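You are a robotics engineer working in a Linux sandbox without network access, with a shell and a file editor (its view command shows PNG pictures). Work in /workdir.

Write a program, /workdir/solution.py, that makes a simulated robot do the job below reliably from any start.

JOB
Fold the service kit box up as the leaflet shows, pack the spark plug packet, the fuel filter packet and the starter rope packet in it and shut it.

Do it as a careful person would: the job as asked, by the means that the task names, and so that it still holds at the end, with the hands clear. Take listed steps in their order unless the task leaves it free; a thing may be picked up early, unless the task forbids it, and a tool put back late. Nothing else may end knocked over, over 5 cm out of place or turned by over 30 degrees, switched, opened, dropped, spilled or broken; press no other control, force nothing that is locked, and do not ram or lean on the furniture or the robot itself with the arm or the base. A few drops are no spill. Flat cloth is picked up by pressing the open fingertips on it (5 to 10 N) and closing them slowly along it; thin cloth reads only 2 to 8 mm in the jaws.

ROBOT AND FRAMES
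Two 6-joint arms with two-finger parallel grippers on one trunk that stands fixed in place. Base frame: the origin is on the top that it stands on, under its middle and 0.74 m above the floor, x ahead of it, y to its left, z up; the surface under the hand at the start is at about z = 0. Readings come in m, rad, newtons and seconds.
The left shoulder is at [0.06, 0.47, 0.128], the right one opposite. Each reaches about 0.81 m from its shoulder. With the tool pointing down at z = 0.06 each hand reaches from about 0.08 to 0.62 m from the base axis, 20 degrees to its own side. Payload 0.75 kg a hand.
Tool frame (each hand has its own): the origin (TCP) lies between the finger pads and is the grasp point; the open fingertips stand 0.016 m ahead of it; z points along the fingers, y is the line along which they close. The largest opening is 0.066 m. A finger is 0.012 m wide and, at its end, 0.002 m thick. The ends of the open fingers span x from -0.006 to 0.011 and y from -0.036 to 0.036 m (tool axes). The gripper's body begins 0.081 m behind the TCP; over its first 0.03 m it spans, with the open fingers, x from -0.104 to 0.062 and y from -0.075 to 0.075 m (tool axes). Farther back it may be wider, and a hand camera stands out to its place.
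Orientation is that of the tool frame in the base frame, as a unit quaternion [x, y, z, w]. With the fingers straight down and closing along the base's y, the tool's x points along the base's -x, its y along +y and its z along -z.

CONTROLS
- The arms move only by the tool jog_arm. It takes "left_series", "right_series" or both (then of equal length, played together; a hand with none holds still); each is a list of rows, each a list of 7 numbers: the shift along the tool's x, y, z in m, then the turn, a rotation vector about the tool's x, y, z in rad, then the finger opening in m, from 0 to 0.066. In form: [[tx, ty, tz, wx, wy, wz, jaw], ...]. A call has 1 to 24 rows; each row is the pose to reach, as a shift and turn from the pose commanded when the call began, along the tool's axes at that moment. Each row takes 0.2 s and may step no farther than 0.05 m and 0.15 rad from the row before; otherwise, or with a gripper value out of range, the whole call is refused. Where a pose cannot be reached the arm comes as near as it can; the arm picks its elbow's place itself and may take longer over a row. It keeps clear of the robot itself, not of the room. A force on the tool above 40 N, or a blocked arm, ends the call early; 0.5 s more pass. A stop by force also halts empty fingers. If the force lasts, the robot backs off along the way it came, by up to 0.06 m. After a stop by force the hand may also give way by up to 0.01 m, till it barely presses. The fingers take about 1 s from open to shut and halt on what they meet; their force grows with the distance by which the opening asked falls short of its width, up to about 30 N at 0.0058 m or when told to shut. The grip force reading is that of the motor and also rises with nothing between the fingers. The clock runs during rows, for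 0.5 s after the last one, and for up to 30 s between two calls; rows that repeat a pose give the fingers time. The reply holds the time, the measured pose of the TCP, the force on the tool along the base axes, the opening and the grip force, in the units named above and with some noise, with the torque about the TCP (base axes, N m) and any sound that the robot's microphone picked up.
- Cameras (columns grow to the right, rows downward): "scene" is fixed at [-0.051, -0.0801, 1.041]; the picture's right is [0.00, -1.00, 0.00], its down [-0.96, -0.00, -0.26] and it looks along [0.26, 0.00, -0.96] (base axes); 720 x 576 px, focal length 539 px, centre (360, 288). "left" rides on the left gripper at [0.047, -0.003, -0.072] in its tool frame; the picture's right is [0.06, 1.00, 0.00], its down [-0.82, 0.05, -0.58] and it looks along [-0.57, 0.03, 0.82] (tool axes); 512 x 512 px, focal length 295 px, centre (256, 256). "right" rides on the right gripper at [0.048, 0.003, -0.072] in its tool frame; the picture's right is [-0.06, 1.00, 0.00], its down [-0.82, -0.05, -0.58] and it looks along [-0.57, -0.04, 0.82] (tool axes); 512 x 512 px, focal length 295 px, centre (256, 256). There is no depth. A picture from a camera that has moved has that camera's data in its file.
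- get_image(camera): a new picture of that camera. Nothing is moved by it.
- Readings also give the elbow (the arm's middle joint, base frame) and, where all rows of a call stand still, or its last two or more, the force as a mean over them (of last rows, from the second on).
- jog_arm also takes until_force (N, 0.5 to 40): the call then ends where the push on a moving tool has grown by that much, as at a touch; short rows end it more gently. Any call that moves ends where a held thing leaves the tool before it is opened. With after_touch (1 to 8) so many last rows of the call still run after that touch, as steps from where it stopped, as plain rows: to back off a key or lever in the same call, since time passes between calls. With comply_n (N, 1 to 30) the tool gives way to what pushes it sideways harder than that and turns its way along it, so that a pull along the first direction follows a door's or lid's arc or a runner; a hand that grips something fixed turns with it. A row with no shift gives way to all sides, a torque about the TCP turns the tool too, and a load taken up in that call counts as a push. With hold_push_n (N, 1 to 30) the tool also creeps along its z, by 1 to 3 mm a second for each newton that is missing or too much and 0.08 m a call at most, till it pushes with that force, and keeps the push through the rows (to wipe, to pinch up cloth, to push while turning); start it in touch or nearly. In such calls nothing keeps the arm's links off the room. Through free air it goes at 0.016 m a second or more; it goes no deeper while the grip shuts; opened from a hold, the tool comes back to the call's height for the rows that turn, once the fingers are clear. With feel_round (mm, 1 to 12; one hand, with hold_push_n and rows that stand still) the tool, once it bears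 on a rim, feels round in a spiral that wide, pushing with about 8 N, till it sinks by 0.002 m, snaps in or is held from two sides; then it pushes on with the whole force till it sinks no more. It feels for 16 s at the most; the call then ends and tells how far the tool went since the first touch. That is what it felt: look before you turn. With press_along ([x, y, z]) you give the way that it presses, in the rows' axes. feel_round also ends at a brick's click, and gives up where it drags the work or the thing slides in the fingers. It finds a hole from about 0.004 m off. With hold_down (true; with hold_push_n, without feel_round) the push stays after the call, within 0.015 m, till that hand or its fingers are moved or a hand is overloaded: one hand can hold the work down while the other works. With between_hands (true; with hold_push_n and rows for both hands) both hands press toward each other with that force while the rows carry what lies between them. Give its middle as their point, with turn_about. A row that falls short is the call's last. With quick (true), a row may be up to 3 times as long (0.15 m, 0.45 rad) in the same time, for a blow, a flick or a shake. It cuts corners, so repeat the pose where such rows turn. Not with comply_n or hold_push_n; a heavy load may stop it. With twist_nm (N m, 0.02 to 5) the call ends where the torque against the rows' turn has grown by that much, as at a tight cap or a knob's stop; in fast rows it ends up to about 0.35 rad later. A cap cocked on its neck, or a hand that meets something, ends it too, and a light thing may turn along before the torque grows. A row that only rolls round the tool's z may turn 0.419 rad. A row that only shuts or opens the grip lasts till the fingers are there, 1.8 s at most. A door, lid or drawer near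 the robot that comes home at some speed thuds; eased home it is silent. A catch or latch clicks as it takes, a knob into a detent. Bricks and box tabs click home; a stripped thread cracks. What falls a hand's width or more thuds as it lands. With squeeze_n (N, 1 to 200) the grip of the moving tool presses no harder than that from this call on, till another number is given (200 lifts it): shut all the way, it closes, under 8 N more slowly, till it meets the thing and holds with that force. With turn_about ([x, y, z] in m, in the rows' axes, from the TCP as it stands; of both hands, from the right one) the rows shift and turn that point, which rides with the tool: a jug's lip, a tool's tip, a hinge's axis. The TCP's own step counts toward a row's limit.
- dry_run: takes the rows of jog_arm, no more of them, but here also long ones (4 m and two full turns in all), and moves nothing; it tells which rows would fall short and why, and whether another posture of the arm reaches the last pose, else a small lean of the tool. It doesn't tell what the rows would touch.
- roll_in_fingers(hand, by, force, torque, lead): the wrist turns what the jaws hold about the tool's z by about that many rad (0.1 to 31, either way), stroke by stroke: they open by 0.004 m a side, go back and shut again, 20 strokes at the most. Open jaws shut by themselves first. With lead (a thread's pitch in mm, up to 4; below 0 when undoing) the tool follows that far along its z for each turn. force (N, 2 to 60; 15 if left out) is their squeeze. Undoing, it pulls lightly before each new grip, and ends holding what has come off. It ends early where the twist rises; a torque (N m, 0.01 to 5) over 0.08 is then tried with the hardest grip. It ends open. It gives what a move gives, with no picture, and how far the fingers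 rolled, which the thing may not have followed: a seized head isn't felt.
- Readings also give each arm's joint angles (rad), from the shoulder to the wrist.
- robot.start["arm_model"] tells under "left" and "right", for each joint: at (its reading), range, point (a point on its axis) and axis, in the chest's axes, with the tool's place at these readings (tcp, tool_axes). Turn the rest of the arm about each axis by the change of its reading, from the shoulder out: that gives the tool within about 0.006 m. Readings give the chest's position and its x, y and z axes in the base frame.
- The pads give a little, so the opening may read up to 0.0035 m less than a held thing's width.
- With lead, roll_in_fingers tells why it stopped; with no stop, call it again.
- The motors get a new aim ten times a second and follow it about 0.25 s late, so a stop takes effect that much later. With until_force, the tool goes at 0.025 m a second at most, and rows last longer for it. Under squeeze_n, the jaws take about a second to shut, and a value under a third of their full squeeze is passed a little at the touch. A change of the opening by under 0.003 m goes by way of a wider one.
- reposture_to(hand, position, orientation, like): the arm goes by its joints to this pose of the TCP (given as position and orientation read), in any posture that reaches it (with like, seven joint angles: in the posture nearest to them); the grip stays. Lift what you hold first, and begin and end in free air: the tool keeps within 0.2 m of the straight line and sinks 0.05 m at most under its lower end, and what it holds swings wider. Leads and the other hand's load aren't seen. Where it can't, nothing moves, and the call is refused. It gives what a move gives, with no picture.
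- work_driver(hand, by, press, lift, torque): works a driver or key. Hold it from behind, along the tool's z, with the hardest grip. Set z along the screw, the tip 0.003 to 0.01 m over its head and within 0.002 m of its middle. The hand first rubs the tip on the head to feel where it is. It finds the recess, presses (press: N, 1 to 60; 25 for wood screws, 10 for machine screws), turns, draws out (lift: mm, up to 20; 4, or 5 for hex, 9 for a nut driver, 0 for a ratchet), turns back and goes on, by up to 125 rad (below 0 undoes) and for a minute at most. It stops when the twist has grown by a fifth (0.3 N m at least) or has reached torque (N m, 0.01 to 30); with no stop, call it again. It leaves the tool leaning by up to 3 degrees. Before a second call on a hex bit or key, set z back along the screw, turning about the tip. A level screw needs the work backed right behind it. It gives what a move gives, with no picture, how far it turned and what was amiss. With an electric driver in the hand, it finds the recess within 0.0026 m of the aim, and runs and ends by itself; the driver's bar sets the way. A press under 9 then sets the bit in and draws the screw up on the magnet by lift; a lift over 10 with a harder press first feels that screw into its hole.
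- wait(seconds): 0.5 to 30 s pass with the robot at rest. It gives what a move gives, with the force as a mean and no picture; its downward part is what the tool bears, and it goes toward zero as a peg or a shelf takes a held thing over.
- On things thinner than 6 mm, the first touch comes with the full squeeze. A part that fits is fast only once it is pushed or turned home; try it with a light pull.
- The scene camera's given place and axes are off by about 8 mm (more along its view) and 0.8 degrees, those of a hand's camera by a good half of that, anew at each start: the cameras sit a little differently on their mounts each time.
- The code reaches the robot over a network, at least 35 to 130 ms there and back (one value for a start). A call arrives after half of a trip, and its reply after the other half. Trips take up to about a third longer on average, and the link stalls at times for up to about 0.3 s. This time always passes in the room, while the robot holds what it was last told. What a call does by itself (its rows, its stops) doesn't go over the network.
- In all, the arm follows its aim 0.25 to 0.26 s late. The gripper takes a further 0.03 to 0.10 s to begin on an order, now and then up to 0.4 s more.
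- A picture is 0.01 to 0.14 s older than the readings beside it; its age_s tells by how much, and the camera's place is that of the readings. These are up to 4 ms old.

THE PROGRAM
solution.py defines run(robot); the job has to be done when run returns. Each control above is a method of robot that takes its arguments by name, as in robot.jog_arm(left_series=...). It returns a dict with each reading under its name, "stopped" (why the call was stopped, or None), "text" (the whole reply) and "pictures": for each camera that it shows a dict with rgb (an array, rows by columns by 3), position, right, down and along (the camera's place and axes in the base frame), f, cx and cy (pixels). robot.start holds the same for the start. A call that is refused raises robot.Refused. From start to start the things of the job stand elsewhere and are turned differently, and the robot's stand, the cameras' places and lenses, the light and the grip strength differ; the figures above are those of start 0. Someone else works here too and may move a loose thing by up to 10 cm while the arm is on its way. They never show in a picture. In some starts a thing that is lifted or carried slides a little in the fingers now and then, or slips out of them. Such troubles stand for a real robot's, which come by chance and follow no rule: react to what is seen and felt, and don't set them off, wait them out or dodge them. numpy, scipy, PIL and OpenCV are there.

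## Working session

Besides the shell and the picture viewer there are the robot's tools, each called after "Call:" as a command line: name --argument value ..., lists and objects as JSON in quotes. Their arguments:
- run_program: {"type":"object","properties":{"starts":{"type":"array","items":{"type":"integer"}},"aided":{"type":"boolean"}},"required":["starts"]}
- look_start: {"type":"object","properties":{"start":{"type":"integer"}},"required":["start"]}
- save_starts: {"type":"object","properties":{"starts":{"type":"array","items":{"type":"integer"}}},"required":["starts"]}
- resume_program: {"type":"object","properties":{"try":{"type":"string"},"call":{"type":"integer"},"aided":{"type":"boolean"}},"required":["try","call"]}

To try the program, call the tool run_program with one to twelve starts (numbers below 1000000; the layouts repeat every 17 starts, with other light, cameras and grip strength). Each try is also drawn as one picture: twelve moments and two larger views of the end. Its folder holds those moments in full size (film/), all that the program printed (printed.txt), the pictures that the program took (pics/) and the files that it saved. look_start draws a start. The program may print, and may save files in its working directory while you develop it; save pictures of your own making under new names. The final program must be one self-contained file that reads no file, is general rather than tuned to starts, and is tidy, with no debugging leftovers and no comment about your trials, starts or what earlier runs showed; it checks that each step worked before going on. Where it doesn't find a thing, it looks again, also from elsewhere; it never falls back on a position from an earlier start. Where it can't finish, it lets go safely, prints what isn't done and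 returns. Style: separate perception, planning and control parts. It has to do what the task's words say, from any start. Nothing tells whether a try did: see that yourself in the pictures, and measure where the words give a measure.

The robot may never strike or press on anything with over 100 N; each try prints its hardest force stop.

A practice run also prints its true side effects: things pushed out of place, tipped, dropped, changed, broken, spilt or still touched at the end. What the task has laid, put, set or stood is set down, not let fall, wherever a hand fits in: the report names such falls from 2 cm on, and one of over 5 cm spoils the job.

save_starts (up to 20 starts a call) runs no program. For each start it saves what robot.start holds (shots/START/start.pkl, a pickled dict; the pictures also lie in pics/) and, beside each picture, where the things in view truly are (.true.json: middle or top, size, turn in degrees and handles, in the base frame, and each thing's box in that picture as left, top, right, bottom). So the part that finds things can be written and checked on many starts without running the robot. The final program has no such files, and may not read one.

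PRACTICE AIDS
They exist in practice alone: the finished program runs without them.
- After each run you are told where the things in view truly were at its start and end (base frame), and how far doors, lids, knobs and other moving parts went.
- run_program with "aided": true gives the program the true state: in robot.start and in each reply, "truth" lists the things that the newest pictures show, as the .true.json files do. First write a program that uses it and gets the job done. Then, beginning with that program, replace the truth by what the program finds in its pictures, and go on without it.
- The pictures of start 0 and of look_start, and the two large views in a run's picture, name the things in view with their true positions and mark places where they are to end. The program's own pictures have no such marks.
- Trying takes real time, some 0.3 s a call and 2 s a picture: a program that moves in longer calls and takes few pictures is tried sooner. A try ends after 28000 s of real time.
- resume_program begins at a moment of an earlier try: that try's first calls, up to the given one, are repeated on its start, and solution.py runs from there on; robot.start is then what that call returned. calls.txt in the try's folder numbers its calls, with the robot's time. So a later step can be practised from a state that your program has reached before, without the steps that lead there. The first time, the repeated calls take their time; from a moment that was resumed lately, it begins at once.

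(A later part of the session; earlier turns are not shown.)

```bash
cd /workdir; cat src/30_strokes.py
```

```text
# ======================================================================================
# Planning: strokes, the tool paths that fold the carton (all in the carton's frame)
# ======================================================================================

Stroke = namedtuple("Stroke", "legs cost")       # legs: {name: waypoints}, in the order of play
Hold = namedtuple("Hold", "pose cost margin")     # how the other hand presses the carton down meanwhile, with shut fingers
# holds: none if the carton need not be held; shapes: the fold angles on the way, last the angles at rest
Step = namedtuple("Step", "kind panel strokes holds shapes touched")

TILTS = ((0, 0), (18, 0.1), (-18, 0.1), (33, 0.25), (-33, 0.25))      # sideways tilt of the tool in degrees, and its cost
SKEWS = ((0, 0), (14, 0.3), (-14, 0.3), (28, 0.6), (-28, 0.6))        # the same for the turn of the jaws from square to a packet
FRONT = ("front wall", "wall top", "inner wall")
SIDES = {"left": -1, "right": 1}


def placed(T, waypoints):
    return [Waypoint(T @ point.pose, point.jaw, T[:3, :3] @ point.force) for point in waypoints]


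def leaning(inward, lean, roll, tilt):
    """Tool axes that close along inward, lean back from it and tilt to the side; roll says which finger is inside."""
    return tool_axes(rotation(inward * tilt) @ (inward * np.sin(lean) - EZ * np.cos(lean)), roll * inward)


def tip_drop(axes):
    """How far the lowest corner of a fingertip lies under the middle of its inner edge."""
    return 0.005 * abs(axes[2, 0]) + 0.002 * abs(axes[2, 1])


def front_angles(wall, rolled):
    """Fold angles from those, in degrees, of the front wall and of the two creases above it together."""
    return {"front wall": wall * DEG, **folded("inner wall", rolled * DEG)}


def at_rest(angles, folds):
    return {**angles, **{name: max(angles[name], rest_after(fold)) for name, fold in folds.items()}}


def folding_force(shape, crease, rest, point):
    """The least force at point that keeps a crease from springing back from its fold in shape to rest."""
    T = panel_pose(shape, crease)
    lever = np.cross(T[:3, :3] @ HINGE_AXES[crease], point - transform(T, PANELS[crease].hinge))
    ears = np.interp(shape[crease], [132 * DEG, 150 * DEG], [0, 0.2]) * crease.endswith("side")      # they bear on the floor
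    return lever * (crease_moment(crease, shape[crease], rest) + ears) / (lever @ lever)


def lift_stroke(name, hinge, length, end, push, roll):
    """Lift a panel off the table by friction: the outer fingertip is pushed against its edge and rises."""
    out, jaw = PANELS[name].outward, 0.062
    axes = leaning(-out, 5 * DEG, roll, 0)

    def at(radius, angle=0.0, height=0.0, push=0.0, down=0.0):
        spoke = out * np.cos(angle) + EZ * np.sin(angle)
        point = hinge * [1, 1, 0] + radius * spoke + (height + tip_drop(axes)) * EZ
        force = np.cross(HINGE_AXES[name], spoke) * crease_moment(name, angle, 0) / length - push * spoke - down * EZ
        return Waypoint(tool_at(point, axes, fingertip(-roll, jaw)), jaw, force)

    clear, touching, rises = length + 0.004, length - 0.001, np.r_[0.0008, 0.002, 0.0033, np.arange(0.005, end * length, 0.002)]
    return {"hover": [at(length + 0.012, height=0.035)._replace(jaw=JAW_OPEN)],
            "reach": [at(length + 0.008, height=0.006), at(clear), at(clear, down=4), at(clear, push=4, down=3),
                      at(touching, push=5, down=4), at(touching, push=8, down=3)],
            "work": [at(touching, push=push, down=3)] + [at(touching, rise / length, push=push) for rise in rises],
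            "leave": [at(length + 0.014, 0.8 * end), at(length + 0.014, 0.8 * end, 0.03)]}


def behind(angles, folds, name, edge, depth, lean):
    """Where a leaning fingertip is that bears on a panel's outer face, that deep below the point edge."""
    overhang = max(0.0, np.pi / 2 - lean - sum(folds.values()))
    point = edge - depth * (PANELS[name].outward * np.cos(overhang) + EZ * np.sin(overhang))
    point = transform(panel_pose({**angles, **folds}, name), point)
    return np.r_[point[:2], max(point[2], 0.003)]


def fold_stroke(angles, crease, panel, edge, schedule, lean, roll, tilt):
    """Fold a crease with the outer finger behind a lifted panel, a little below the point edge, through the folds in schedule."""
    out, axes, depth, narrow = PANELS[panel].outward, leaning(-PANELS[panel].outward, lean, roll, tilt), 0.011, 0.03

    def at(point, jaw, force=NO_FORCE):
        return Waypoint(tool_at(point + (tip_drop(axes) - 0.001) * EZ, axes, fingertip(-roll, jaw)), jaw, force)

    tips = [behind(angles, folds, panel, edge, depth, lean) for folds in schedule]
    sums = np.array([sum(folds.values()) for folds in schedule])
    first = behind(angles, {part: angles[part] for part in schedule[0]}, panel, edge, depth, lean)
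    clear = np.r_[first[:2], max(tips[-1][2] + 0.03, 0.075)]
    return {"hover": [at(first + 0.02 * out + 0.045 * EZ, JAW_OPEN)],
            "reach": [at(first + 0.016 * out + 0.004 * EZ, JAW_OPEN), at(first + 0.004 * out, JAW_OPEN)],
            "work": [at(tip, np.interp(total, [50 * DEG, 100 * DEG], [JAW_OPEN, narrow]), folding_force({**angles, **folds}, crease, angles[crease], tip))
                     for tip, total, folds in zip(tips, sums, schedule)],
            "back": [at(tips[k], narrow) for k in range(len(sums))[::-2] if 0.56 * sums[-1] < sums[k] <= sums[k:].min()],
            "leave": [at(clear, 0.04), at(clear + 0.01 * out + 0.02 * EZ, JAW_OPEN)]}


def ear_stroke(angles, name, roll, tilt):
    """Pinch an ear from above, turn it about its crease well past square, and let it spring back."""
    ear, side = PANELS[name], PANELS[name].parent
    up = PANELS[side].outward
    grasp = ear.hinge * [0, 1, 1] + up * (HALF_WIDTH + 0.028) + 0.046 * ear.outward

    def at(side_angle, ear_angle, jaw, back=0.0):
        T = panel_pose({**angles, side: side_angle, name: ear_angle}, name)
        axes = tool_axes(rotation(EZ * tilt) @ -up, roll * EZ)
        return Waypoint(T @ tool_at(grasp + back * up, axes), jaw)

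    start, stand, square, end = angles[name], angles[side], 90 * DEG, (172 if angles["inner wall"] > 60 * DEG else 165) * DEG
    return {"hover": [at(stand, start, JAW_OPEN, 0.05)],
            "reach": [at(stand, start, 0.04)],
            "work": [at(np.interp(k, [0, 4], [stand, square]), e, 0.0) for k, e in enumerate(np.linspace(start, end, 14))],
            "back": [at(square, e, 0.0) for e in np.linspace(end, 95 * DEG, 6)[1:]],
            "leave": [at(square, 90 * DEG, 0.025), at(square, 90 * DEG, 0.025, 0.05)]}


def raise_stroke(angles, wing, end, first_slant, roll):
    """Pinch a wing and swing the lid and the back wall up by it. The wing may pivot between the pads;
    the slant is that of the tool towards the flap."""
    grasp = np.array([PANELS[wing].outward[0] * (WING_HINGE + 0.027), 0.167, CARD / 2])

    def at(wall, slant, jaw, back=0.0):
        lid = panel_pose({**angles, "back wall": wall}, "lid")
        axes = tool_axes(-EZ * np.cos(slant) - EY * np.sin(slant), roll * EX)
        point = transform(crease_turn(wing, angles[wing]), grasp)
        return Waypoint(lid @ pose(point - back * axes[:, 2], axes), jaw)

    start, rest, last_slant = angles["back wall"], rest_after(end) + 6 * DEG, 43 * DEG
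    walls = np.linspace(start, end, 13)
    slants = np.minimum(first_slant + walls - start, last_slant)
    freed = np.interp(rest, walls, slants)
    return {"hover": [at(start, first_slant, JAW_OPEN, 0.06)],
            "reach": [at(start, first_slant, 0.03, 0.03), at(start, first_slant, 0.03)],
            "work": [at(wall, slant, 0.0) for wall, slant in zip(walls, slants)],
            "back": [at(wall, slant, 0.0) for wall, slant in zip(walls[::-1], slants[::-1]) if wall > rest] + [at(rest, freed, 0.0)],
            "leave": [at(rest, freed, 0.02), at(rest, freed, 0.02, 0.06)]}


def bend_stroke(angles, name, tip, end, down, lead, roll, tilt):
    """Pinch a raised panel from its free edge, with the fingertips at tip, and turn it about its crease till the folds are as in end.
    The table takes up the crease's moment if the hand bears down so hard. The tool comes in turned by lead, and its closing
    does that much of the fold."""
    axes = tool_axes(rotation(EZ * tilt) @ -PANELS[name].outward, roll * EZ)

    def at(folds, jaw, back=0.0, down=0.0):
        return Waypoint(panel_pose({**angles, **folds}, name) @ withdrawn(tool_at(tip, axes), back), jaw, -down * EZ)

    def between(a, b, t):
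        return {part: a[part] + t * (b[part] - a[part]) for part in end}

    start, freed = {**angles, name: angles[name] + lead}, {**angles, name: rest_after(end[name]) + 15 * DEG}
    return {"hover": [at(start, JAW_OPEN, 0.07)],
            "reach": [at(start, JAW_OPEN, 0.03), at(start, JAW_OPEN)],
            "work": [at(between(start, end, t), 0.0, down=down * min(4 * t, 1)) for t in np.linspace(0, 1, 12)],
            "back": [at(between(end, freed, t), 0.0, down=down * (1 - t)) for t in np.linspace(0, 1, 5)[1:]],
            "leave": [at(freed, 0.05), at(freed, 0.05, 0.07)]}


def roll_stroke(angles, x, roll, tilt):
    """Roll the inner wall over with the inner fingertip while the outer one backs the front wall, and pinch it home."""
    def at(wall, rolled, lean, forward=0, down=0, away=0.0):
        T = panel_pose({**angles, **front_angles(wall, rolled)}, "inner wall")
        point = transform(T, [x, np.interp(rolled, (110, 155), (-0.1476, -0.155)), -away])
        jaw = max(point[1] + HALF_DEPTH + CARD / 2, 0.04 * (rolled < 110), 0.008) / np.cos(lean * DEG)
        return Waypoint(tool_at(point, leaning(EY, lean * DEG, roll, tilt), fingertip(roll, jaw)), jaw - 0.002, np.array([0, forward, -down]))

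    def backing(wall, push=0, away=0.0):
        T = panel_pose({**angles, "front wall": wall * DEG}, "front wall")
        axes = leaning(EY, np.clip(93 - wall, 32, 45) * DEG, roll, tilt)
        return Waypoint(tool_at(transform(T, [x, -0.097, -away]), axes, fingertip(-roll, JAW_OPEN)), JAW_OPEN, push * T[:3, 2])

    wall, rolled, shares = angles["front wall"] / DEG, fold_of(angles, "inner wall") / DEG, np.linspace(0, 1, 7)
    if rolled < 80:
        near = at(wall, rolled, 32, away=0.008)
        rising = [at(wall + t * (87 - wall), rolled + t * (92 - rolled), 32, 2 * np.sin(np.pi * t) + 1.5 * t, 6 * t * t) for t in shares]
    else:      # pressed while it hangs over the ears, the inner wall would only bend them
        near, rising = backing(wall, away=0.01), [backing(wall + t * (87 - wall), 8 * t) for t in shares]
    tabs_down = at(89, 160, 0)
    # The tabs catch on the floor, and get past it only when the pinched wall is drawn upwards.
    # They would spring across their slots, were the wall not pushed down as the fingers ease off.
    return {"hover": [Waypoint(pose([0, -0.02, 0.035]) @ near.pose, JAW_OPEN)],
            "reach": [near],
            "work": rising + [at(*state) for state in ((88, 110, 22, 3, 8 * (rolled < 100)), (88, 125, 13, 4, 9), (88, 140, 6, 3, 8), (89, 155, 0, 2, 6))],
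            "tuck": [Waypoint(tabs_down.pose, 0.0, np.array([0, -0.4, 1]) * pull) for pull in (0, 3, 6, 9, 12, 12, 15, 15, 15)],
            "seat": [Waypoint(at(90, 180, 0).pose, jaw / 1000, -10 * EZ) for jaw in (0, 0, 3, 6, 6, 6, 6, 9, 9, 12)],
            "leave": [Waypoint(at(90, 180, 0).pose, 0.03), Waypoint(raised(tabs_down.pose, 0.065), 0.03)]}


def latch_stroke(x, roll, tilt):
    """Press on top of the rolled front wall till its tabs sink into the slots."""
    axes = leaning(EY, 0, roll, tilt)
    T = tool_at([x, -0.057, RIM + 0.001 + tip_drop(axes)], axes)
    return {"hover": [Waypoint(raised(T, 0.06), JAW_OPEN)],
            "reach": [Waypoint(raised(T, 0.02), 0.0), Waypoint(raised(T, 0.004), 0.0)],
            "work": [Waypoint(T, 0.0, -push * EZ) for push in (0, 6, 12, 17, 22, 26, 26, 26)],
            "leave": [Waypoint(T, 0.0), Waypoint(raised(T, 0.05), 0.04)]}


def shut_stroke(angles, x, roll, tilt):
    """Bring the lid over with the outer finger, tuck the flap in with the inner one, and press the lid down."""
    # The outer fingertip keeps its place on the lid, that far back from the ridge: it would drag the carton rather than slide.
    ridge, back, rest = np.array([x, FLAP_HINGE, -0.002]), 0.034, angles["flap"] / DEG

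    def waypoint(point, lean, jaw, force):
        axes = leaning(-EY, lean, roll, tilt)
        return Waypoint(tool_at(point + tip_drop(axes) * EZ, axes, fingertip(-roll, jaw)), jaw, force)

    def pushing(wall, lid, lean, away=0.0):
        folds = {"back wall": wall * DEG, "lid": lid * DEG}
        point, crease = behind(angles, folds, "lid", ridge, back, lean), "back wall" if wall < 90 else "lid"
        return waypoint(point + away * EY, lean, JAW_OPEN, 0.6 * folding_force({**angles, **folds}, crease, angles[crease], point))

    def straddling(wall, lid, flap, down, slack=0.0):
        """One fingertip on the lid, and one on the flap, down mm from the ridge."""
        shape = {**angles, "back wall": wall * DEG, "lid": lid * DEG, "flap": flap * DEG}
        outer = transform(panel_pose(shape, "lid"), ridge - back * EY)
        inner = transform(panel_pose(shape, "flap"), ridge * [1, 1, 0] + down / 1000 * EY)
        span, force = inner - outer, 0.6 * folding_force(shape, "lid", 0.0, outer) + 0.3 * (90 - wall) * EY
        return waypoint(outer, np.arctan2(span[2], -span[1]), min(np.linalg.norm(span) + slack, JAW_OPEN), force)

    wall, lid = angles["back wall"] / DEG, min(angles["lid"] / DEG + 6, 45)
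    lean = 20 * DEG
    near, down = pushing(wall, angles["lid"] / DEG, lean, 0.022), waypoint(np.array([x, -0.022, RIM + 0.001]), 4 * DEG, 0.05, NO_FORCE)
    return {"hover": [Waypoint(withdrawn(near.pose, 0.09), JAW_OPEN)],
            "reach": [near._replace(force=NO_FORCE)],
            "work": [pushing(a, lid, lean) for a in np.linspace(wall, 91, 7)] + [pushing(91, a, lean) for a in np.linspace(lid, 50, 6)[1:]],
            "tuck": ([straddling(90 - 4 * t, 50 + 10 * t, rest + t * (107 - rest), 29, -0.001 * t) for t in np.linspace(0, 1, 5)]
                     + [straddling(86, 68, 107, 29, -0.001), straddling(86, 74, 105, 27, -0.001), straddling(86.5, 78, 101, 21)]),
            "home": [straddling(87, 81, 97, 15), straddling(88, 84, 90, 7, 0.008), down._replace(force=-4 * EZ)],
            "leave": [down, Waypoint(raised(down.pose, 0.02), JAW_OPEN), Waypoint(raised(down.pose, 0.09), JAW_OPEN)]}


def press_stroke(x, roll, tilt):
    """Press down a lid whose flap is tucked in."""
    axes = leaning(EY, 0, roll, tilt)
    T = tool_at([x, -0.025, RIM + 0.001 + tip_drop(axes)], axes)
    return {"hover": [Waypoint(raised(T, 0.08), JAW_OPEN)],
            "home": [Waypoint(raised(T, 0.04), 0.0), Waypoint(T, 0.0, -4 * EZ)],
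            "leave": [Waypoint(T, 0.0), Waypoint(raised(T, 0.08), 0.04)]}


def pointing_down(bearing, lean, quarter_turns):
    return rotation(bearing * DEG * EZ) @ rotation((180 + lean) * DEG * EY) @ rotation(quarter_turns * np.pi / 2 * EZ)


def flat_holds(xs, ys):
    """Ways to press the fingertips on level card, at a grid of points given in mm."""
    holds = []
    for lean, spacing in ((0, 360), (22, 45), (38, 30), (52, 30)):
        for bearing, roll in itertools.product(range(0, 360, spacing), range(4)):
            axes = pointing_down(bearing, lean, roll)
            corner = TIP - np.sign(axes[2].round(2)) * [0.005, 0.002, 0]
            holds += [Hold(tool_at([x / 1000, y / 1000, CARD], axes, corner), lean / 400, 0.004) for x in xs for y in ys]
    return holds


def wall_holds():
    """Ways to press the fingertips on an end of the front wall, with their edge level across its top."""
    holds = []
    for s, turn, lean, roll in itertools.product((-1, 1), (-20, 0, 20, 38), (35, 48, 60), (1, -1)):
        inward = rotation(-s * turn * DEG * EZ) @ (-s * EX)
        point = np.array([s * 0.086, -0.0575, RIM]) + 0.002 * rotation(np.cross(inward, EZ) * lean * DEG) @ inward
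        holds.append(Hold(tool_at(point, leaning(inward, lean * DEG, roll, 0)), lean / 600 + abs(turn) / 300, 0.004))
    return holds


def _flap_site(name):
    """Hinge point, length, places along the edge to work at, and hold points for a panel that starts on the table."""
    hinge, s = PANELS[name].hinge, PANELS[name].outward[0]
    if name in FRONT:
        return PANELS["front wall"].hinge, 0.0992, (0, -0.022, 0.022), flat_holds((-45, 0, 45), (-10, 25))
    if name.endswith("wing"):
        return hinge + 0.015 * EY, 0.0395, (0,), flat_holds((0, -35 * s, -65 * s), (140, 190))
    return hinge, 0.0474, (0, -0.03, 0.03), flat_holds((-10 * s, -45 * s), (-35, 0, 35))


def lift_step(angles, name):
    hinge, length, places, holds = _flap_site(name)
    # pushed harder, the front would buckle at its upper crease, which would then take all of the roll
    end, push, fold = (45 * DEG, 7.5, 36 * DEG) if name in FRONT else (40 * DEG, 15, 40 * DEG)
    strokes = [Stroke(lift_stroke(name, hinge + along * HINGE_AXES[name], length, end, push, roll), abs(along))
               for along in places for roll in (1, -1)]
    return Step("lift", name, strokes, holds, [angles, {**angles, name: end}, at_rest(angles, {name: fold})], family(name))


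def fold_step(angles, name):
    (hinge, length, places, holds), out = _flap_site(name), PANELS[name].outward
    if name == "front wall":
        wall, rolled = angles["front wall"] / DEG, fold_of(angles, "inner wall") / DEG
        schedule = [front_angles(a, rolled + min(2 * (a - wall), 18)) for a in np.linspace(wall, 86, 13)]
    else:
        first, *others = (146, 132, 146, 156, 134, 150, 158, 164) if name.endswith("side") else (170,)
        schedule = [{name: a} for a in np.r_[np.linspace(angles[name], first * DEG, 13), np.array(others) * DEG]]
    edge, panel = hinge * [1, 1, 0] + length * out, "inner wall" if name in FRONT else name
    strokes = [Stroke(fold_stroke(angles, name, panel, edge + along * HINGE_AXES[name], schedule, lean * DEG, roll, tilt * DEG),
                      cost + abs(along) + (lean - 32) / 200)
               for along in places for lean in (32, 45) for roll in (1, -1) for tilt, cost in TILTS[:3]]
    shapes = [{**angles, **folds} for folds in schedule[::3]] + [at_rest(angles, schedule[-1])]
    if name.endswith("side"):      # the floor sets the ears back
        shapes[-1].update({ear: -35 * DEG for ear in family(name) - {name}})
    return Step("fold", name, strokes, holds, shapes, family(name))


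def ear_step(angles, name):
    s, side = PANELS[PANELS[name].parent].outward[0], PANELS[name].parent
    holds = flat_holds((-10 * s, -45 * s), (-30, 0, 30)) + flat_holds((-50, 0, 50), [88, 140, 190] + [-135, -88] * int(angles["front wall"] < 3 * DEG))
    strokes = [Stroke(ear_stroke(angles, name, roll, tilt * DEG), cost) for roll in (1, -1) for tilt, cost in TILTS]
    shapes = [{**angles, name: a} for a in np.r_[np.linspace(angles[name], 165 * DEG, 6), 84 * DEG]]
    return Step("pinch", name, strokes, holds, shapes, {name, side})


def raise_step(angles, name):
    end = 86 * DEG
    strokes = [Stroke(raise_stroke(angles, side + " wing", end, slant * DEG, roll), (43 - slant) / 300)
               for side in SIDES for slant in (43, 15, -10) for roll in (1, -1)]
    shapes = [{**angles, name: a} for a in np.r_[np.linspace(angles[name], end, 6), rest_after(end)]]
    return Step("pinch", name, strokes, flat_holds((-40, -15, 15, 40), (0, 15, 30)), shapes, family(name))


def bend_step(angles, name):
    """Only a light crease of the flap keeps the lid shut. The inner wall is turned together with the wall top, about the lower
    of their creases; left to itself, the upper one might take all of the roll, and the tabs would not reach their slots."""
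    if name == "flap":
        crease, y, end, down = name, FLAP_HINGE + 0.011, {name: 102 * DEG}, 0
    else:
        angles = {**angles, "wall top": fold_of(angles, name), "inner wall": 0.0}
        crease, y, end, down = "wall top", -0.1107, {"front wall": 33 * DEG, "wall top": 106 * DEG}, 9
    strokes = [Stroke(bend_stroke(angles, crease, [x, y, CARD / 2], end, down, lead * DEG, roll, tilt * DEG), cost + abs(x) + lead / 200)
               for x in (0, -0.02, 0.02) for lead in (0, 15, 28) for roll in (1, -1) for tilt, cost in TILTS]
    shapes = [{**angles, **{part: angles[part] + t * (end[part] - angles[part]) for part in end}} for t in np.linspace(0, 1, 6)]
    return Step("pinch", name, strokes, [], shapes + [at_rest(angles, end)], family(crease) | set(end))


def roll_step(angles, name):
    strokes = [Stroke(roll_stroke(angles, x, roll, tilt * DEG), cost + abs(x))
               for x in (0, -0.015, 0.015) for roll in (1, -1) for tilt, cost in TILTS]
    shapes = [angles] + [{**angles, **front_angles(wall, rolled)} for wall, rolled in ((66, 72), (88, 92), (88, 140), (90, 180))]
    shapes.append({**angles, **front_angles(90, 180), **{part: 88 * DEG for part in PANELS if part.endswith(("side", "front ear"))}})
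    return Step("roll", name, strokes, flat_holds((-50, -20, 20, 50), (10, 25)), shapes,
                set(FRONT) | {"left front ear", "right front ear"})


def latch_step(angles, name):
    strokes = [Stroke(latch_stroke(x, roll, tilt * DEG), cost + abs(x)) for x in (0, -0.04, 0.04) for roll in (1, -1) for tilt, cost in TILTS]
    return Step("latch", name, strokes, flat_holds((-50, -20, 20, 50), (10, 25, 140)), [angles, {**angles, **front_angles(90, 180)}],
                set(FRONT) | {"left front ear", "right front ear"})


def shut_step(angles, name):
    if lid_slope(angles) < 14 * DEG:
        strokes = [Stroke(press_stroke(x, roll, tilt * DEG), cost + abs(x)) for x in (0, -0.03, 0.03) for roll in (1, -1) for tilt, cost in TILTS]
        return Step("press_home", name, strokes, [], [angles, {**angles, **tucked(90 * DEG, 0)}], family("back wall"))
    strokes = [Stroke(shut_stroke(angles, x, roll, tilt * DEG), cost + abs(x))
               for x in (0, -0.025, 0.025) for roll in (1, -1) for tilt, cost in TILTS]
    shapes = [angles, {**angles, "back wall": angles["back wall"] / 2 + 45 * DEG}]
    shapes += [{**angles, "back wall": 90 * DEG, "lid": max(a * DEG, angles["lid"])} for a in (0, 22, 45, 90)]
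    shapes[-1:-1] = [{**shapes[-1], "lid": 62 * DEG}]
    shapes[-1]["flap"] = 88 * DEG
    return Step("shut", name, strokes, wall_holds(), shapes, family("back wall"))


Handle = namedtuple("Handle", "hover grip pinch cost")


def handles(angles):
    """Ways to slide the carton: both fingertips pressed on a small flat panel, or a pinch on a side wall."""
    found, lid_flat = [], angles["back wall"] + angles["lid"] < 3 * DEG
    for side, s in SIDES.items():
        spots = [((0.107, -0.087), 0), ((0.107, 0.086), 0)] if abs(angles[side + " side"]) < 3 * DEG else []
        spots += [((0.122, 0.177), 0.3)] if lid_flat and angles[side + " wing"] < 3 * DEG else []
        for ((x, y), cost), roll, (tilt, extra) in itertools.product(spots, (1, -1), TILTS):
            axes = leaning(EY, 0, roll, tilt * DEG)
            T = tool_at([s * x, y, CARD + tip_drop(axes)], axes)
            found.append(Handle(Waypoint(raised(T, 0.04), JAW_OPEN), Waypoint(T, 0.044, -14 * EZ), False, cost + extra))
        for y, roll, (tilt, extra) in itertools.product((0, -0.025, 0.025) * int(angles[side + " side"] > 55 * DEG), (1, -1), TILTS):
            wall = panel_pose(angles, side + " side")
            axes = tool_axes(rotation(EZ * tilt * DEG) @ (-s * EX), roll * EZ)
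            hover, grip = (wall @ tool_at([s * (HALF_WIDTH + height), y, CARD / 2], axes) for height in (0.08, 0.025))
            found.append(Handle(Waypoint(hover, 0.045), Waypoint(grip, 0.03), True, extra + 4 * abs(y)))
    return found


def grasps(size):
    """Tool poses that take a packet, in its own frame, each with the width between the pads and a cost."""
    poses, widths, costs = [], [], []
    for closing, width, extra in ((EY, size[1], 0), (EX, size[0], 0.25))[:1 + (size[0] < 0.058)]:
        for roll, lean, (skew, cost) in itertools.product((1, -1), (0, 16, -16, 32, -32, 46, -46), SKEWS):
            if (width + 0.012 * abs(np.sin(skew * DEG))) / np.cos(skew * DEG) > JAW_OPEN - 0.005:
                continue
            axes = rotation(skew * DEG * EZ) @ leaning(closing, 0, roll, lean * DEG)
            poses.append(tool_at([0, 0, 0.004 + tip_drop(axes) - 0.007 * axes[2, 2]], axes, TIP - 0.007 * EZ))
            widths.append(width)
            costs.append(extra + cost + abs(lean) / 150)
    return np.array(poses), np.array(widths), np.array(costs)


def slots(name):
    """Poses for a packet in the carton, and their costs: side by side, and clear of the front, where the flap swings in."""
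    best = {"starter rope": -0.006, "fuel filter": 0.048, "spark plug": -0.056}[name]
    places = np.array([(x, 0.005, yaw) for x in (best, best - 0.006, best + 0.006, -0.056, -0.028, 0, 0.028, 0.056) for yaw in (np.pi / 2, -np.pi / 2)])
    return pose(CARD * EZ) @ table_pose(*places.T), np.minimum(10 * np.abs(places[:, 0] - best), 0.5)


def in_carton(packet):
    """Whether a packet, placed in the carton's frame, lies on the floor and out of the way of the wings and the flap."""
    x, y, _ = transform(table_pose(*packet.place), cuboid_corners(packet.size)).T
    return np.abs(x).max() < 0.084 and y.min() > -0.044 and y.max() < 0.058


def next_moves(angles, tries, latched):
    """The steps, as maker and panel, of which any may come next; none once the carton is ready to be packed.
    tries counts the steps made so far, and latched tells that the front's tabs are home."""
    degrees = {name: fold_of(angles, name) / DEG for name in PANELS}
    front_ears, back_ears = ([side + end for side in SIDES] for end in (" front ear", " back ear"))

    def creasing(names, good, bearable):
        return [(lift_step if degrees[name] < 5 else fold_step, name) for name in names
                if degrees[name] < (good if tries[fold_step, name] < 3 else bearable)]

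    def turning_in(names, good, bearable):
        return [(ear_step, name) for name in names if degrees[name] < (good if tries[ear_step, name] < 2 + 2 * latched else bearable)]

    wall, rolled = degrees["front wall"], degrees["inner wall"]
    if is_rolled(angles):
        if tries[latch_step, "inner wall"] < (1 if latched else 3):
            return [(latch_step, "inner wall")]
        if degrees["back wall"] < 25:
            return turning_in(back_ears, 83, 77) + creasing([side + " wing" for side in SIDES], 86, 80) or [(raise_step, "back wall")]
        return [(bend_step, "flap")] * bool(degrees["flap"] < (40 if tries[bend_step, "flap"] < 3 else 30))
    sides = [side + " side" for side in SIDES if max(degrees[side + " front ear"], degrees[side + " back ear"]) < 40]
    if wall < 28 and rolled < 42:
        front = lift_step if 2 * wall + rolled < (12 if tries[lift_step, "front wall"] < 4 else 6) else fold_step, "front wall"
    else:
        front = bend_step if rolled < (42 if tries[bend_step, "inner wall"] < 3 else 30) else roll_step, "inner wall"
    return creasing(sides, 83, 74) or turning_in(front_ears + back_ears, 76 if wall < 5 else 60, 60) or [front]


def scans_after(step):
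    """The panels to measure after a step, parents first, each with the range in which its fold may lie."""
    ranges = {step.panel: (-50 if step.panel.endswith("ear") else -3, 100 if step.panel in ("back wall", "lid") else 115)}
    if step.panel in FRONT:
        ranges = dict(zip(FRONT, ((-3, 70), (0, 29), (-3, 60)) if step.panel == "front wall" else ((20, 97), (0, 99), (-3, 125))))
    if step.panel == "flap":
        ranges = {"back wall": (15, 55), "lid": (-12, 25), "flap": (-3, 90)}
    if step.panel == "lid":
        ranges = {"back wall": (20, 96), "lid": (-3, 100), "flap": (20, 110)}
    if step.kind == "fold" and step.panel.endswith("side"):
        ranges.update({ear: (-60, 25) for ear in sorted(family(step.panel) - {step.panel})})
    return {name: np.array(limits) * DEG for name, limits in ranges.items()}
```

```bash
cd /workdir; sed -n 1,330p src/60_job.py
```

```text
# ======================================================================================
# Control: moving about and looking
# ======================================================================================


class Mover:
    """Moves the hands about the room."""

    def __init__(self, robot):
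        self.estimator, self.room = Estimator(), Room()
        self.servo, self.planner = Servo(robot, self.estimator), Planner(self.room, self.estimator)
        self.held = None            # the hand that presses the carton down, and its pose on the carton
        self.packed = {}            # the packets in the carton, placed in its frame

    @property
    def carton(self):
        return self.estimator.carton

    @property
    def place(self):
        return table_place(self.carton)

    @property
    def angles(self):
        return self.estimator.angles

    def holding(self, hand):
        return bool(self.held) and self.held[0] == hand

    def obstacles(self, arms=()):
        """Balls for the carton, what is in it, and these arms."""
        return np.vstack([carton_balls(self.angles, table=self.carton)] + [packet_balls(packet, self.carton) for packet in self.packed.values()]
                         + [arm_balls(hand, self.servo.joints(hand), self.servo.arms[hand].jaw) for hand in arms])

    def go(self, hand, point, load=0.0, may_park=True):
        """Take a hand through free air to a waypoint; the other hand makes room if it has to."""
        def way():
            return self.planner.transit(hand, self.servo.joints(hand), goal, (self.servo.arms[hand].jaw, point.jaw), self.obstacles([other]), load)

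        goal, other = solve_joints(hand, point.pose), OTHER[hand]
        self.servo.synchronise(hand)
        may_park = may_park and not self.holding(other)
        if may_park and gap_between(arm_balls(hand, goal, JAW_OPEN), arm_balls(other, self.servo.joints(other), JAW_OPEN)) < 0.04:
            self.park(other)
        rows = way()
        if rows is None and may_park:
            self.park(other)
            rows = way()
        if rows is None:
            raise NoWay("the %s hand has no free way" % hand)
        self.servo.follow({hand: [(q, point.jaw, NO_FORCE) for q in rows]}, free=not load)
        if np.linalg.norm((self.servo.tool(hand) - point.pose)[:3, 3]) > 0.012:
            self.servo.guess_command(hand)
            self.servo.synchronise(hand)
            self.servo.move(hand, [point])

    def park(self, hand):
        if self.holding(hand):
            self.let_go()
        if np.abs(self.servo.tool(hand) - Planner.PARKED[hand]).max() > 0.08:
            self.go(hand, Waypoint(Planner.PARKED[hand], JAW_OPEN), may_park=False)

    def play(self, hand, waypoints, step=0.01, **options):
        """Follow waypoints given in the carton's frame."""
        braced = self.holding(OTHER[hand]) and options.get("onward", False)
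        self.servo.move(hand, placed(self.carton, waypoints), step, 0.14, braced=braced, **options)

    def let_go(self):
        if self.held:
            hand, self.held = self.held[0], None
            here = self.servo.tool(hand)
            self.servo.move(hand, [(here, None), (raised(here, 0.004), None), (withdrawn(raised(here, 0.004), HOVER), None)], 0.012)

    def back_off(self, hand):
        """Ease the fingers open and draw them out of whatever they are at."""
        self.servo.carrying, jaw = False, min(self.servo.arms[hand].jaw + 0.014, JAW_OPEN)
        for distance, height in ((0.0, 0.0), (0.03, 0.005), (0.0, 0.045)):
            with contextlib.suppress(Trouble):
                self.servo.move(hand, [(withdrawn(raised(self.servo.tool(hand), height), distance), jaw)], 0.01, squeeze_n=200)


class Observer(Mover):
    """Keeps the estimates of the carton and the other things true to the pictures."""

    SURVEY = [(0.16, 0.34), (0.16, 0.08), (0.42, 0.46), (0.42, 0.16), (0.62, 0.2), (0.32, -0.1), (0.62, 0.45), (0.2, -0.3), (0.1, 0.12)]

    def __init__(self, robot):
        super().__init__(robot)
        self.views = {camera: self.servo.view(camera, picture) for camera, picture in robot.start["pictures"].items()}
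        self.calibrated = False
        self.unknown = {}           # the panels whose folds are yet to be measured, and their ranges

    def see(self, camera):
        self.views[camera] = self.servo.view(camera)
        return self.views[camera]

    def look(self, camera):
        """Refine the carton's estimate by a new picture; tells whether the picture bears it out."""
        fit = self.estimator.fit_carton(self.see(camera), self.unknown)
        if fit.good:
            self.estimator.accept(fit)
        self.note_packets(self.views[camera])
        return fit.good

    def look_at(self, point, distance, tried, hands=HANDS, panels=()):
        """Point a free hand's camera at point, otherwise than from the poses tried, and so that the folds of these panels
        show well; gives that hand."""
        options = []
        for hand, stretch in itertools.product(hands, (1, 1.5)):
            if self.holding(hand):
                continue
            poses, costs = self.planner.viewpoints(hand, point, distance * stretch, self.obstacles(self.held[:1] if self.held else ()))
            costs = costs + stretch + 0.25 * np.abs(solve_joints(hand, poses) - self.servo.joints(hand)).max(-1)
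            for before in tried:
                costs += 2.5 * np.exp(-((poses - before) ** 2).sum((1, 2)) / 1.5)
            options += [(costs[k] - sum(np.log(self.estimator.sensitivity(self.views[hand], poses[k], name) + 100) for name in panels)
                         / max(len(panels), 1), hand, poses[k]) for k in np.argsort(costs)[:30]]
        for _, hand, T in sorted(options, key=lambda option: option[0])[:4]:
            with contextlib.suppress(NoWay):
                self.go(hand, Waypoint(T, JAW_OPEN))
                tried.append(T)
                return hand
        if not self.held:
            raise Trouble("no hand can look there")
        self.let_go()
        return self.look_at(point, distance, tried, hands, panels)

    # ---- the carton ----

    def find_carton(self, spread=(0.13, 0.13, 50 * DEG)):
        """Seek the carton round about its last place, first from afar."""
        place, tried = self.place, []
        for attempt in range(6):
            view = self.see(self.look_at(np.r_[place[:2], 0], 0.2, tried) if attempt else "scene")
            fit = self.estimator.fit_carton(view, self.unknown)
            if fit.share < 0.85 or not fit.good:
                other = seek_carton(self.estimator, view, place - spread, place + spread)
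                fit = other if other.matched > 80 and other.matched * other.share > 1.1 * fit.matched * fit.share else fit
            if fit.good:
                self.estimator.accept(fit)
                self.note_packets(view)
                return
        raise Trouble("the carton is nowhere to be seen")

    def measure(self):
        """Find the unknown folds, which may lie anywhere in their ranges, by looking at them from several sides."""
        tried, sightings = [], []
        for attempt in range(7):
            middles = [transform(panel_pose(self.angles, name), lifted(PANELS[name].outline.mean(0), 0.0)) for name in self.unknown]
            view = self.see(self.look_at(transform(self.carton, np.mean(middles, 0)), 0.14, tried, panels=self.unknown))
            rough = self.estimator.fit_carton(view, self.unknown)
            if rough.matched < 35 or rough.share < 0.35:
                self.estimator.loosen(0.008, 0.06)
                if attempt % 2:
                    with contextlib.suppress(Trouble):
                        self.find_carton()
                continue
            sightings.append((view, self.estimator.carton_eye(view, rough.state)))
            folds, clear = scan_folds(sightings, self.angles, self.unknown)
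            self.estimator.expect_folds(folds, 0.06)
            if "inner wall" in folds and is_rolled(folds):
                self.estimator.expect_folds(ROLLED, 0.015)
            elif "inner wall" in folds and fold_of(folds, "inner wall") > 20 * DEG:
                self.estimator.blur_front()
            if len(sightings) >= (2 if clear else 4) and self.estimator.confirm([view for view, _ in sightings], self.unknown):
                self.unknown = {}
                return
        raise Trouble("the pictures do not show how the %s stands" % list(self.unknown)[0])

    # ---- the other things ----

    def note_packets(self, view):
        """Take over from a picture the packets that it shows better than before, or elsewhere; gives what it shows."""
        found = find_packets(view, self.estimator.eye(view)) if self.calibrated and not self.servo.carrying else {}
        for name, packet in found.items():
            known = self.packet(name)
            if known is None or packet.doubt < ROUGH and (packet.doubt < known.doubt + 0.001
                                                          or np.linalg.norm((packet.place - known.place)[:2]) > 0.02 + 3 * packet.doubt):
                self.put_on_record(name, packet)
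        return found

    def packet(self, name):
        """A packet as placed in the base frame, or None."""
        if name in self.packed:
            return self.packed[name]._replace(place=table_place(self.carton @ table_pose(*self.packed[name].place)))
        return self.room.packets.get(name)

    def put_on_record(self, name, packet):
        self.forget(name)
        local = table_place(inverse(self.carton) @ table_pose(*packet.place))
        if abs(local[0]) < HALF_WIDTH and abs(local[1]) < HALF_DEPTH and self.angles["inner wall"] > 60 * DEG:
            self.packed[name] = packet._replace(place=local)
        else:
            self.room.packets[name] = packet

    def forget(self, name):
        self.packed.pop(name, None)
        self.room.packets.pop(name, None)

    def sight_packet(self, name):
        """Look at a packet from nearby, seeking it all over the table if need be."""
        spots, tried = [np.array(spot) for spot in self.SURVEY], []
        self.note_packets(self.see("scene"))
        for _ in range(len(spots) + 8):
            known = self.packet(name)
            if known is None and not spots:
                break
            with contextlib.suppress(Trouble):
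                hand = self.look_at(np.r_[known.place[:2] if known else spots.pop(0), 0.01], 0.12 if known else 0.2, tried if known else [])
                seen = self.note_packets(self.see(hand)).get(name)
                if seen and seen.doubt < 0.008:
                    self.put_on_record(name, seen)
                    return
                if seen:
                    self.put_on_record(name, seen)
                elif known and len(tried) % 2 == 0:
                    self.forget(name)
                    spots.insert(0, known.place[:2])
        raise Trouble("the %s packet is nowhere to be seen" % name)

    # ---- at the start ----

    def get_bearings(self):
        """Find everything, and learn from the flat blank how the arms and cameras are out of true."""
        views = list(self.views.values())
        for hand in HANDS:
            self.servo.synchronise(hand)
            self.servo.move(hand, [(Planner.PARKED[hand], JAW_OPEN)], 0.035, free=True)
        views.append(self.see("scene"))
        self.room.leaflet = find_leaflet(self.estimator, views)
        self.estimator.place_carton((0.22, -0.08, 0), 0.02, 0.1)
        self.find_carton((0.24, 0.34, np.pi))
        for hand in HANDS:
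            views += self._calibrate(hand)
        self.calibrated = True
        self.room.leaflet = find_leaflet(self.estimator, views)
        for spot in self.SURVEY[:4]:
            with contextlib.suppress(Trouble):
                views.append(self.see(self.look_at(np.r_[spot, 0], 0.2, [])))
        trinkets = []
        for view in views[3:]:
            self.note_packets(view)
            trinkets += find_trinkets(view, self.estimator.eye(view))
        for name in PACKETS:
            if self.packet(name) is None:
                self.sight_packet(name)
        for place in trinkets[::-1]:
            if all(np.linalg.norm(place - other) > gap for other, gap in
                   [(self.packet("spark plug").place[:2], 0.06)] + [(other, 0.025) for other in self.room.trinkets]):
                self.room.trinkets.append(place)

    def _calibrate(self, hand):
        views, tried, mounted = [], [], False
        spots = [transform(self.carton, [x, y, 0]) for x, y in ((-0.07, 0), (0.07, 0), (0, -0.08), (0, 0.13))]
        spots = sorted(spots, key=lambda spot: np.linalg.norm(spot - SHOULDER[hand]))
        for attempt in range(8):
            with contextlib.suppress(Trouble):
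                view = self.see(self.look_at(spots[attempt % 2], (0.17, 0.12)[len(views) > 1], tried, [hand]))
                fingers = self.estimator.fit_fingers(view)
                if not mounted and fingers.share > 0.8:
                    self.estimator.accept(fingers)
                    mounted = True
                fit = self.estimator.fit_carton(view)
                if fit.good and fit.share > 0.7:
                    self.estimator.accept(fit)
                    views.append(view)
                else:
                    self.find_carton()
            if mounted and len(views) >= 4:
                break
        self.park(hand)
        if len(views) < 2:
            raise Trouble("the %s camera does not show the carton" % hand)
        return views


# ======================================================================================
# Control: the job
# ======================================================================================


class Worker(Observer):
    """Does single steps on the carton and the packets."""

    def hover(self, hand, point):
        """Take a hand to a waypoint over the carton, and see that the carton is still there."""
        before = self.place
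        self.go(hand, placed(self.carton, [point])[0])
        self.estimator.loosen(0.002, 0.015, 0.01)
        sure = self.look(hand)
        if not sure:
            self.find_carton()
        if Planner.effort(Planner.moves(before, self.place)) > 0.018:
            raise Moved("the carton has moved")
        if not sure:
            self.go(hand, placed(self.carton, [point])[0])

    def miss(self, hand, point):
        """How far the tool is from a waypoint, along the carton's axes."""
        return transform(inverse(self.carton) @ self.servo.tool(hand), TIP) - transform(point.pose, TIP)

    @contextlib.contextmanager
    def touching(self, hand):
        try:
            yield
        except Trouble:
            self.back_off(hand)
            raise

    # ---- holding the carton down ----

    def press(self, hand, point):
        """Touch down lightly, then press from the height that was felt; gives the waypoint at that height."""
        self.play(hand, [Waypoint(raised(point.pose, 0.007), point.jaw), Waypoint(point.pose, point.jaw),
                         Waypoint(point.pose, point.jaw, -5 * EZ)], 0.006)
        felt = self.miss(hand, point)[2]
        if abs(felt) > 0.006:
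            raise Trouble("the %s hand did not come down on the card" % hand)
        point = point._replace(pose=raised(point.pose, felt))
        self.play(hand, [point._replace(force=-5 * EZ), point], onward=True)
        return point

    def hold(self, hand, T):
        self.hover(hand, Waypoint(raised(T, HOVER), 0.045))
        with self.touching(hand):
            self.play(hand, [Waypoint(raised(T, 0.014), 0.0)], free=True)
            self.press(hand, Waypoint(T, 0.0, bracing(NO_FORCE)))
        self.held = hand, T

    # ---- strokes ----
```

```bash
cd /workdir; sed -n 330,650p src/60_job.py
```

```text
    # ---- strokes ----

    def take_stance(self, stance):
        hand = stance.hand
        if stance.hold is None:
            self.let_go()
            self.park(OTHER[hand])
        elif not (self.holding(OTHER[hand]) and np.allclose(self.held[1], stance.hold) and self.servo.arms[OTHER[hand]].exact):
            self.let_go()
            self.park(hand)
            self.hold(OTHER[hand], stance.hold)
        self.hover(hand, stance.stroke.legs["hover"][0])

    def perform(self, step, stance):
        """Play the stroke; what has come of it is then unknown."""
        try:
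            with self.touching(stance.hand):
                getattr(self, "_" + step.kind)(stance.hand, stance.stroke.legs)
            self.servo.overloads = 0
            self.estimator.expect_folds({name: angle for name, angle in step.shapes[-1].items() if angle != step.shapes[0][name]}, 0.06)
        finally:
            self.estimator.loosen(0.005, 0.04, 0.03)
            self.unknown = scans_after(step)

    def _lift(self, hand, legs):
        self.play(hand, legs["hover"] + legs["reach"][:1])
        self.play(hand, legs["reach"][1:], 0.003, onward=True)
        way = unit(legs["reach"][-1].force * [1, 1, 0])
        felt = way * np.clip(way @ self.miss(hand, legs["reach"][-1]), -0.005, 0.005)
        self.servo.shift_aim(hand, self.carton[:3, :3] @ felt)
        self.play(hand, placed(pose(felt), legs["work"]), onward=True)
        self.play(hand, legs["leave"], onward=True)

    def _fold(self, hand, legs):
        self.play(hand, legs["reach"])
        self.play(hand, legs["work"], 0.006, onward=True)
        self.play(hand, legs["back"] + legs["leave"], onward=True)

    def _pinch(self, hand, legs):
        self.play(hand, legs["reach"])
        if np.linalg.norm(self.miss(hand, legs["reach"][-1])) > 0.009:
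            raise Trouble("the fingers did not get round the card")
        self.servo.grip(hand, 0.0, squeeze_n=12 if self.held else 200)
        self.play(hand, legs["work"])
        self.play(hand, legs["back"], onward=True)
        self.play(hand, legs["leave"], squeeze_n=200)

    def _roll(self, hand, legs):
        self.play(hand, legs["reach"])
        self.play(hand, legs["work"], 0.004, onward=True)
        self.servo.grip(hand, 0.0)
        here = inverse(self.carton) @ self.servo.tool(hand)
        for _ in range(3):
            with contextlib.suppress(Overload):
                self.play(hand, [point._replace(pose=here) for point in legs["tuck"]], onward=True)
            if self.servo.arms[hand].jaw < 0.0105:
                break
            self.play(hand, [Waypoint(here, self.servo.arms[hand].jaw + 0.003)] * 3, onward=True)
            self.servo.grip(hand, 0.0)
        self.play(hand, [point._replace(pose=here) for point in legs["seat"]], onward=True)
        self.play(hand, legs["leave"], onward=True)

    def _latch(self, hand, legs):
        self.play(hand, legs["reach"], 0.008)
        self.play(hand, legs["work"], onward=True)
        self.play(hand, legs["leave"], onward=True)

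    def _shut(self, hand, legs):
        self.play(hand, legs["reach"])
        self.play(hand, legs["work"], onward=True)
        self.play(hand, legs["tuck"], 0.005, onward=True)
        if self.miss(hand, legs["tuck"][-1])[2] > 0.0045:
            raise Trouble("the flap has come down on the front wall")
        self.let_go()
        self._press_home(hand, legs)

    def _press_home(self, hand, legs):
        """Press the lid harder and harder till it is level with the rim."""
        self.play(hand, legs["home"], 0.005, onward=True)
        for push in range(7, 20, 3):
            if self.miss(hand, legs["home"][-1])[2] < 0.001:
                break
            self.play(hand, [legs["home"][-1]._replace(force=-push * EZ)] * 2, onward=True)
        self.play(hand, legs["leave"], onward=True)

    # ---- sliding the carton ----

    def slide(self, goal):
        """Slide the carton to the planner's place number goal, in legs with a look after each."""
        self.let_go()
        left = []
        while len(left) < 3 or left[-1] < left[-3] - 0.01:
            here = self.place
            route = self.planner.route(self.angles, here, goal)
            efforts = np.r_[0, np.cumsum(self.planner.effort(np.diff(route, axis=0)))]
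            left.append(efforts[-1])
            if efforts[-1] < 0.016:
                return
            room = self.planner.carton_clearance(self.angles, route[efforts < 0.2]).min()
            hand, handle, count = self.planner.slide_grip(self.angles, route[efforts < np.interp(room, [0.01, 0.05], [0.11, 0.22])])
            if hand is None:
                raise Trouble("no hand can slide the carton")
            self.park(OTHER[hand])
            with contextlib.suppress(Moved):
                self.hover(hand, handle.hover)
                try:
                    with self.touching(hand):
                        self._drag(hand, handle, route[:count] + np.outer(np.linspace(1, 0, count), Planner.moves(here, self.place)))
                finally:
                    if not self.look(hand):
                        self.find_carton()
        raise Trouble("the carton does not slide as it should")

    def _drag(self, hand, handle, route):
        grip = handle.grip
        if handle.pinch:
            self.play(hand, [grip])
            self.servo.grip(hand, 0.0)
            carried = Waypoint(raised(grip.pose, 0.002), 0.0)
        else:
            carried = self.press(hand, grip)
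        try:
            self.servo.move(hand, [placed(T, [carried])[0] for T in table_pose(*route.T)], 0.014, 0.1, onward=True)
        finally:
            self.estimator.place_carton(table_place(self.servo.tool(hand) @ inverse(grip.pose)), 0.008, 0.06)
        self.play(hand, [Waypoint(grip.pose, grip.jaw), handle.hover], 0.012)

    # ---- carrying packets ----

    def carry(self, name, goals, costs):
        """Take a packet to one of the goals (poses), or part of the way there."""
        self.let_go()
        if self.packet(name) is None or self.packet(name).doubt > 0.02:
            self.sight_packet(name)
        for _ in range(5):
            packet = self.packet(name)
            self.forget(name)
            plan = self.planner.carry(packet, goals, costs, self.obstacles())
            self.put_on_record(name, packet)
            if plan is None:
                raise Trouble("no hand can carry the %s packet" % name)
            hand, grasp, width, goal = plan
            self.park(OTHER[hand])
            self.go(hand, Waypoint(withdrawn(table_pose(*packet.place) @ grasp, 0.07), JAW_OPEN))
            seen = self.note_packets(self.see(hand)).get(name)
            if not seen or seen.doubt > 0.008:
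                self.sight_packet(name)
                if np.linalg.norm((self.packet(name).place - packet.place)[:2]) > 0.004:
                    continue
                seen = self.packet(name)
                self.go(hand, Waypoint(withdrawn(table_pose(*packet.place) @ grasp, 0.07), JAW_OPEN))
            turn = wrap(2 * (seen.place[2] - packet.place[2])) / 2
            self.put_on_record(name, seen)
            if np.linalg.norm((seen.place - packet.place)[:2]) < 0.015 and abs(turn) < 12 * DEG and seen.size == packet.size:
                start = raised(table_pose(*seen.place[:2], packet.place[2] + turn), CARD * (name in self.packed))
                return self._transfer(name, hand, start @ grasp, goal @ grasp, width, packet._replace(place=table_place(goal), doubt=0.01))
        raise Trouble("the %s packet does not lie still" % name)

    def _transfer(self, name, hand, start, goal, width, arrived):
        arm, (wide, narrow) = self.servo.arms[hand], (min(width + extra, JAW_OPEN) for extra in (0.02, 0.008))
        self.forget(name)
        with self.touching(hand):
            self.servo.move(hand, [(withdrawn(start, 0.035), wide), (withdrawn(start, 0.008), wide), (start, wide)], 0.009)
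            self.servo.grip(hand, 0.0, squeeze_n=18)
            if abs(arm.jaw - width - 0.001) > 0.007:
                raise Trouble("the fingers have missed the %s packet" % name)
            self.servo.carrying = True
            for target in (goal, goal, start, start):       # what cannot be taken there is put back
                down = self._set_down(hand, target, arrived.size[0] / 2 - 0.01)
                if arm.jaw < width - 0.008:
                    raise Trouble("the %s packet has slipped out" % name)
                if down:
                    break
            self.servo.carrying, here = False, self.servo.tool(hand)
            self.servo.move(hand, [(here, narrow)] * 3 + [(raised(here, 0.07), narrow), (raised(here, 0.08), JAW_OPEN)], 0.012, squeeze_n=200)
        self.put_on_record(name, arrived._replace(place=table_place(target @ inverse(goal) @ table_pose(*arrived.place))))
        seen = self.note_packets(self.see(hand)).get(name)
        if not seen or seen.doubt > 0.008:
            self.sight_packet(name)

    def _set_down(self, hand, target, load):
        """Take what the hand holds to the tool pose target, and feel it touch down; tells whether that worked."""
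        def over(T):
            near = gap_between(balls_of(T[None, :3, 3], 0.06), self.obstacles()) < 0
            return raised(T, max(target[2, 3] + (0.07 if near else 0.03) - T[2, 3], 0))

        try:
            self.servo.move(hand, [(over(self.servo.tool(hand)), 0.0)], 0.012)
            self.go(hand, Waypoint(over(target), 0.0), load)
            self.servo.move(hand, [(raised(target, 0.012), 0.0)], 0.01)
            self.servo.move(hand, [(target, 0.0), (target, 0.0, -4 * EZ), (target, 0.0, -4 * EZ)], 0.004, onward=True)
        except Trouble:
            return False
        return self.servo.tool(hand)[2, 3] - target[2, 3] < 0.012


class Job(Worker):
    """Decides from what is seen which step is due, till the box is shut."""

    ASIDE = 0.37        # beyond this y, a packet is out of the way of the folding
    PARKING = table_pose(*np.array(list(itertools.product((0.33, 0.42, 0.5), (0.44, 0.53), np.arange(12) * np.pi / 6))).T)

    def __init__(self, robot):
        super().__init__(robot)
        self.tries, self.shunned, self.done = Counter(), [], False
        self.postures = {}          # for each move, the hands and postures with which it has been tried

    @property
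    def latched(self):
        return self.servo.clicks >= 2

    def work(self):
        self.get_bearings()
        troubles = 0
        while not self.done:
            try:
                self.next_step()
            except Trouble as trouble:
                troubles += 1
                print("Trying again, as %s." % trouble)
                if troubles > 30:
                    raise
                self.let_go()

    def attempt(self, what, limit):
        self.tries[what] += 1
        if self.tries[what] > limit:
            raise Stuck("%s has been tried too often" % what[1])

    def next_step(self):
        if self.unknown:
            return self.measure()
        moves = [] if self.packed else next_moves(self.angles, self.tries, self.latched)
        astray = [name for name in PACKETS if name not in self.packed and (self.packet(name) is None or self.packet(name).place[1] < self.ASIDE)]
        unpacked = [name for name in PACKETS if name not in self.packed or not in_carton(self.packed[name])]
        if lid_slope(self.angles) < 4 * DEG:
            self.done = True
        elif moves and astray:
            name = min(astray, key=lambda name: self.tries["aside", name])
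            self.attempt(("aside", name), 8)
            self.carry(name, self.PARKING, 0.5 * np.linalg.norm(self.PARKING[:, :2, 3] - [0.33, 0.44], axis=1))
        elif moves:
            self.fold(moves)
        elif unpacked:
            self.attempt(("pack", unpacked[0]), 8)
            self.estimator.loosen(0.002, 0.015)
            self.find_carton()
            goals, costs = slots(unpacked[0])
            self.carry(unpacked[0], self.carton @ goals, costs)
        else:
            self.fold([(shut_step, "lid")])

    def fold(self, moves):
        """Make the move that goes best from here, or slide the carton to where some do."""
        options = [(Choices(maker(self.angles, name), self.postures.get((maker, name), ())), (maker, name)) for maker, name in moves]
        arrived = self.shunned and Planner.effort(Planner.moves(self.shunned[-1], self.place)) < 0.03
        stances = [self.planner.stance(choices, self.carton, self.held) for choices, _ in options]
        stance, (choices, move) = max(zip(stances, options), key=lambda pair: pair[0].score + 0.3 * (pair[1][1][0] is fold_step))
        if stance.score > (0.2 if arrived else 0.4):
            self.postures.setdefault(move, []).append((stance.hand, stance.posture))
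            self.take_stance(stance)
            self.attempt(move, 14 if move[0] is lift_step else 7)
            self.shunned = self.shunned[-1:]
            self.perform(choices.step, stance)
            return
        self.attempt(("slide", "sliding the carton"), 24)
        self.let_go()
        for enough in (0.4, 0.2):
            goal = self.planner.best_place(self.angles, self.place, self.agenda(options), self.shunned + [self.place], enough)
            if goal is not None:
                self.shunned.append(self.planner.places[goal])
                return self.slide(goal)
        self.shunned.append(self.place)
        raise Trouble("no place suits the next step")

    def agenda(self, options):
        """The groups of tasks that are due, as far ahead as is worth planning for."""
        angles, tries, latched = self.angles, Counter(self.tries), self.latched
        for _ in range(3):
            tasks = [[choices] + ([Choices(fold_step(choices.step.shapes[-1], name))] if maker is lift_step else [])
                     for choices, (maker, name) in options]
            yield tasks
            before, kind = angles, options[0][0].step.kind
            tries.update(move for _, move in options)
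            for task in tasks:
                angles = {**angles, **{name: angle for name, angle in task[-1].step.shapes[-1].items() if angle != before[name]}}
            if options[0][0].step.panel == "lid":
                return
            latched = latched or kind == "latch"
            options = [(Choices(maker(angles, name)), (maker, name)) for maker, name in next_moves(angles, tries, latched) or [(shut_step, "lid")]]

    def clear_away(self):
        with contextlib.suppress(Trouble):
            self.let_go()
        for hand in HANDS + HANDS:
            with contextlib.suppress(Trouble):
                self.park(hand)

    def undone(self):
        folding = not self.packed and next_moves(self.angles, self.tries, self.latched)
        return ", ".join(["folding the box up"] * bool(folding) + ["packing the %s packet" % name for name in PACKETS if name not in self.packed]
                         + ["shutting the box"] * (not self.done))


def run(robot):
    job = Job(robot)
    try:
        job.work()
    except (Trouble, Stuck) as trouble:
        print("Giving up, as %s." % trouble)
    job.clear_away()
    print("Not done: %s." % job.undone() if job.undone() else "The box is folded, packed and shut.")
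```

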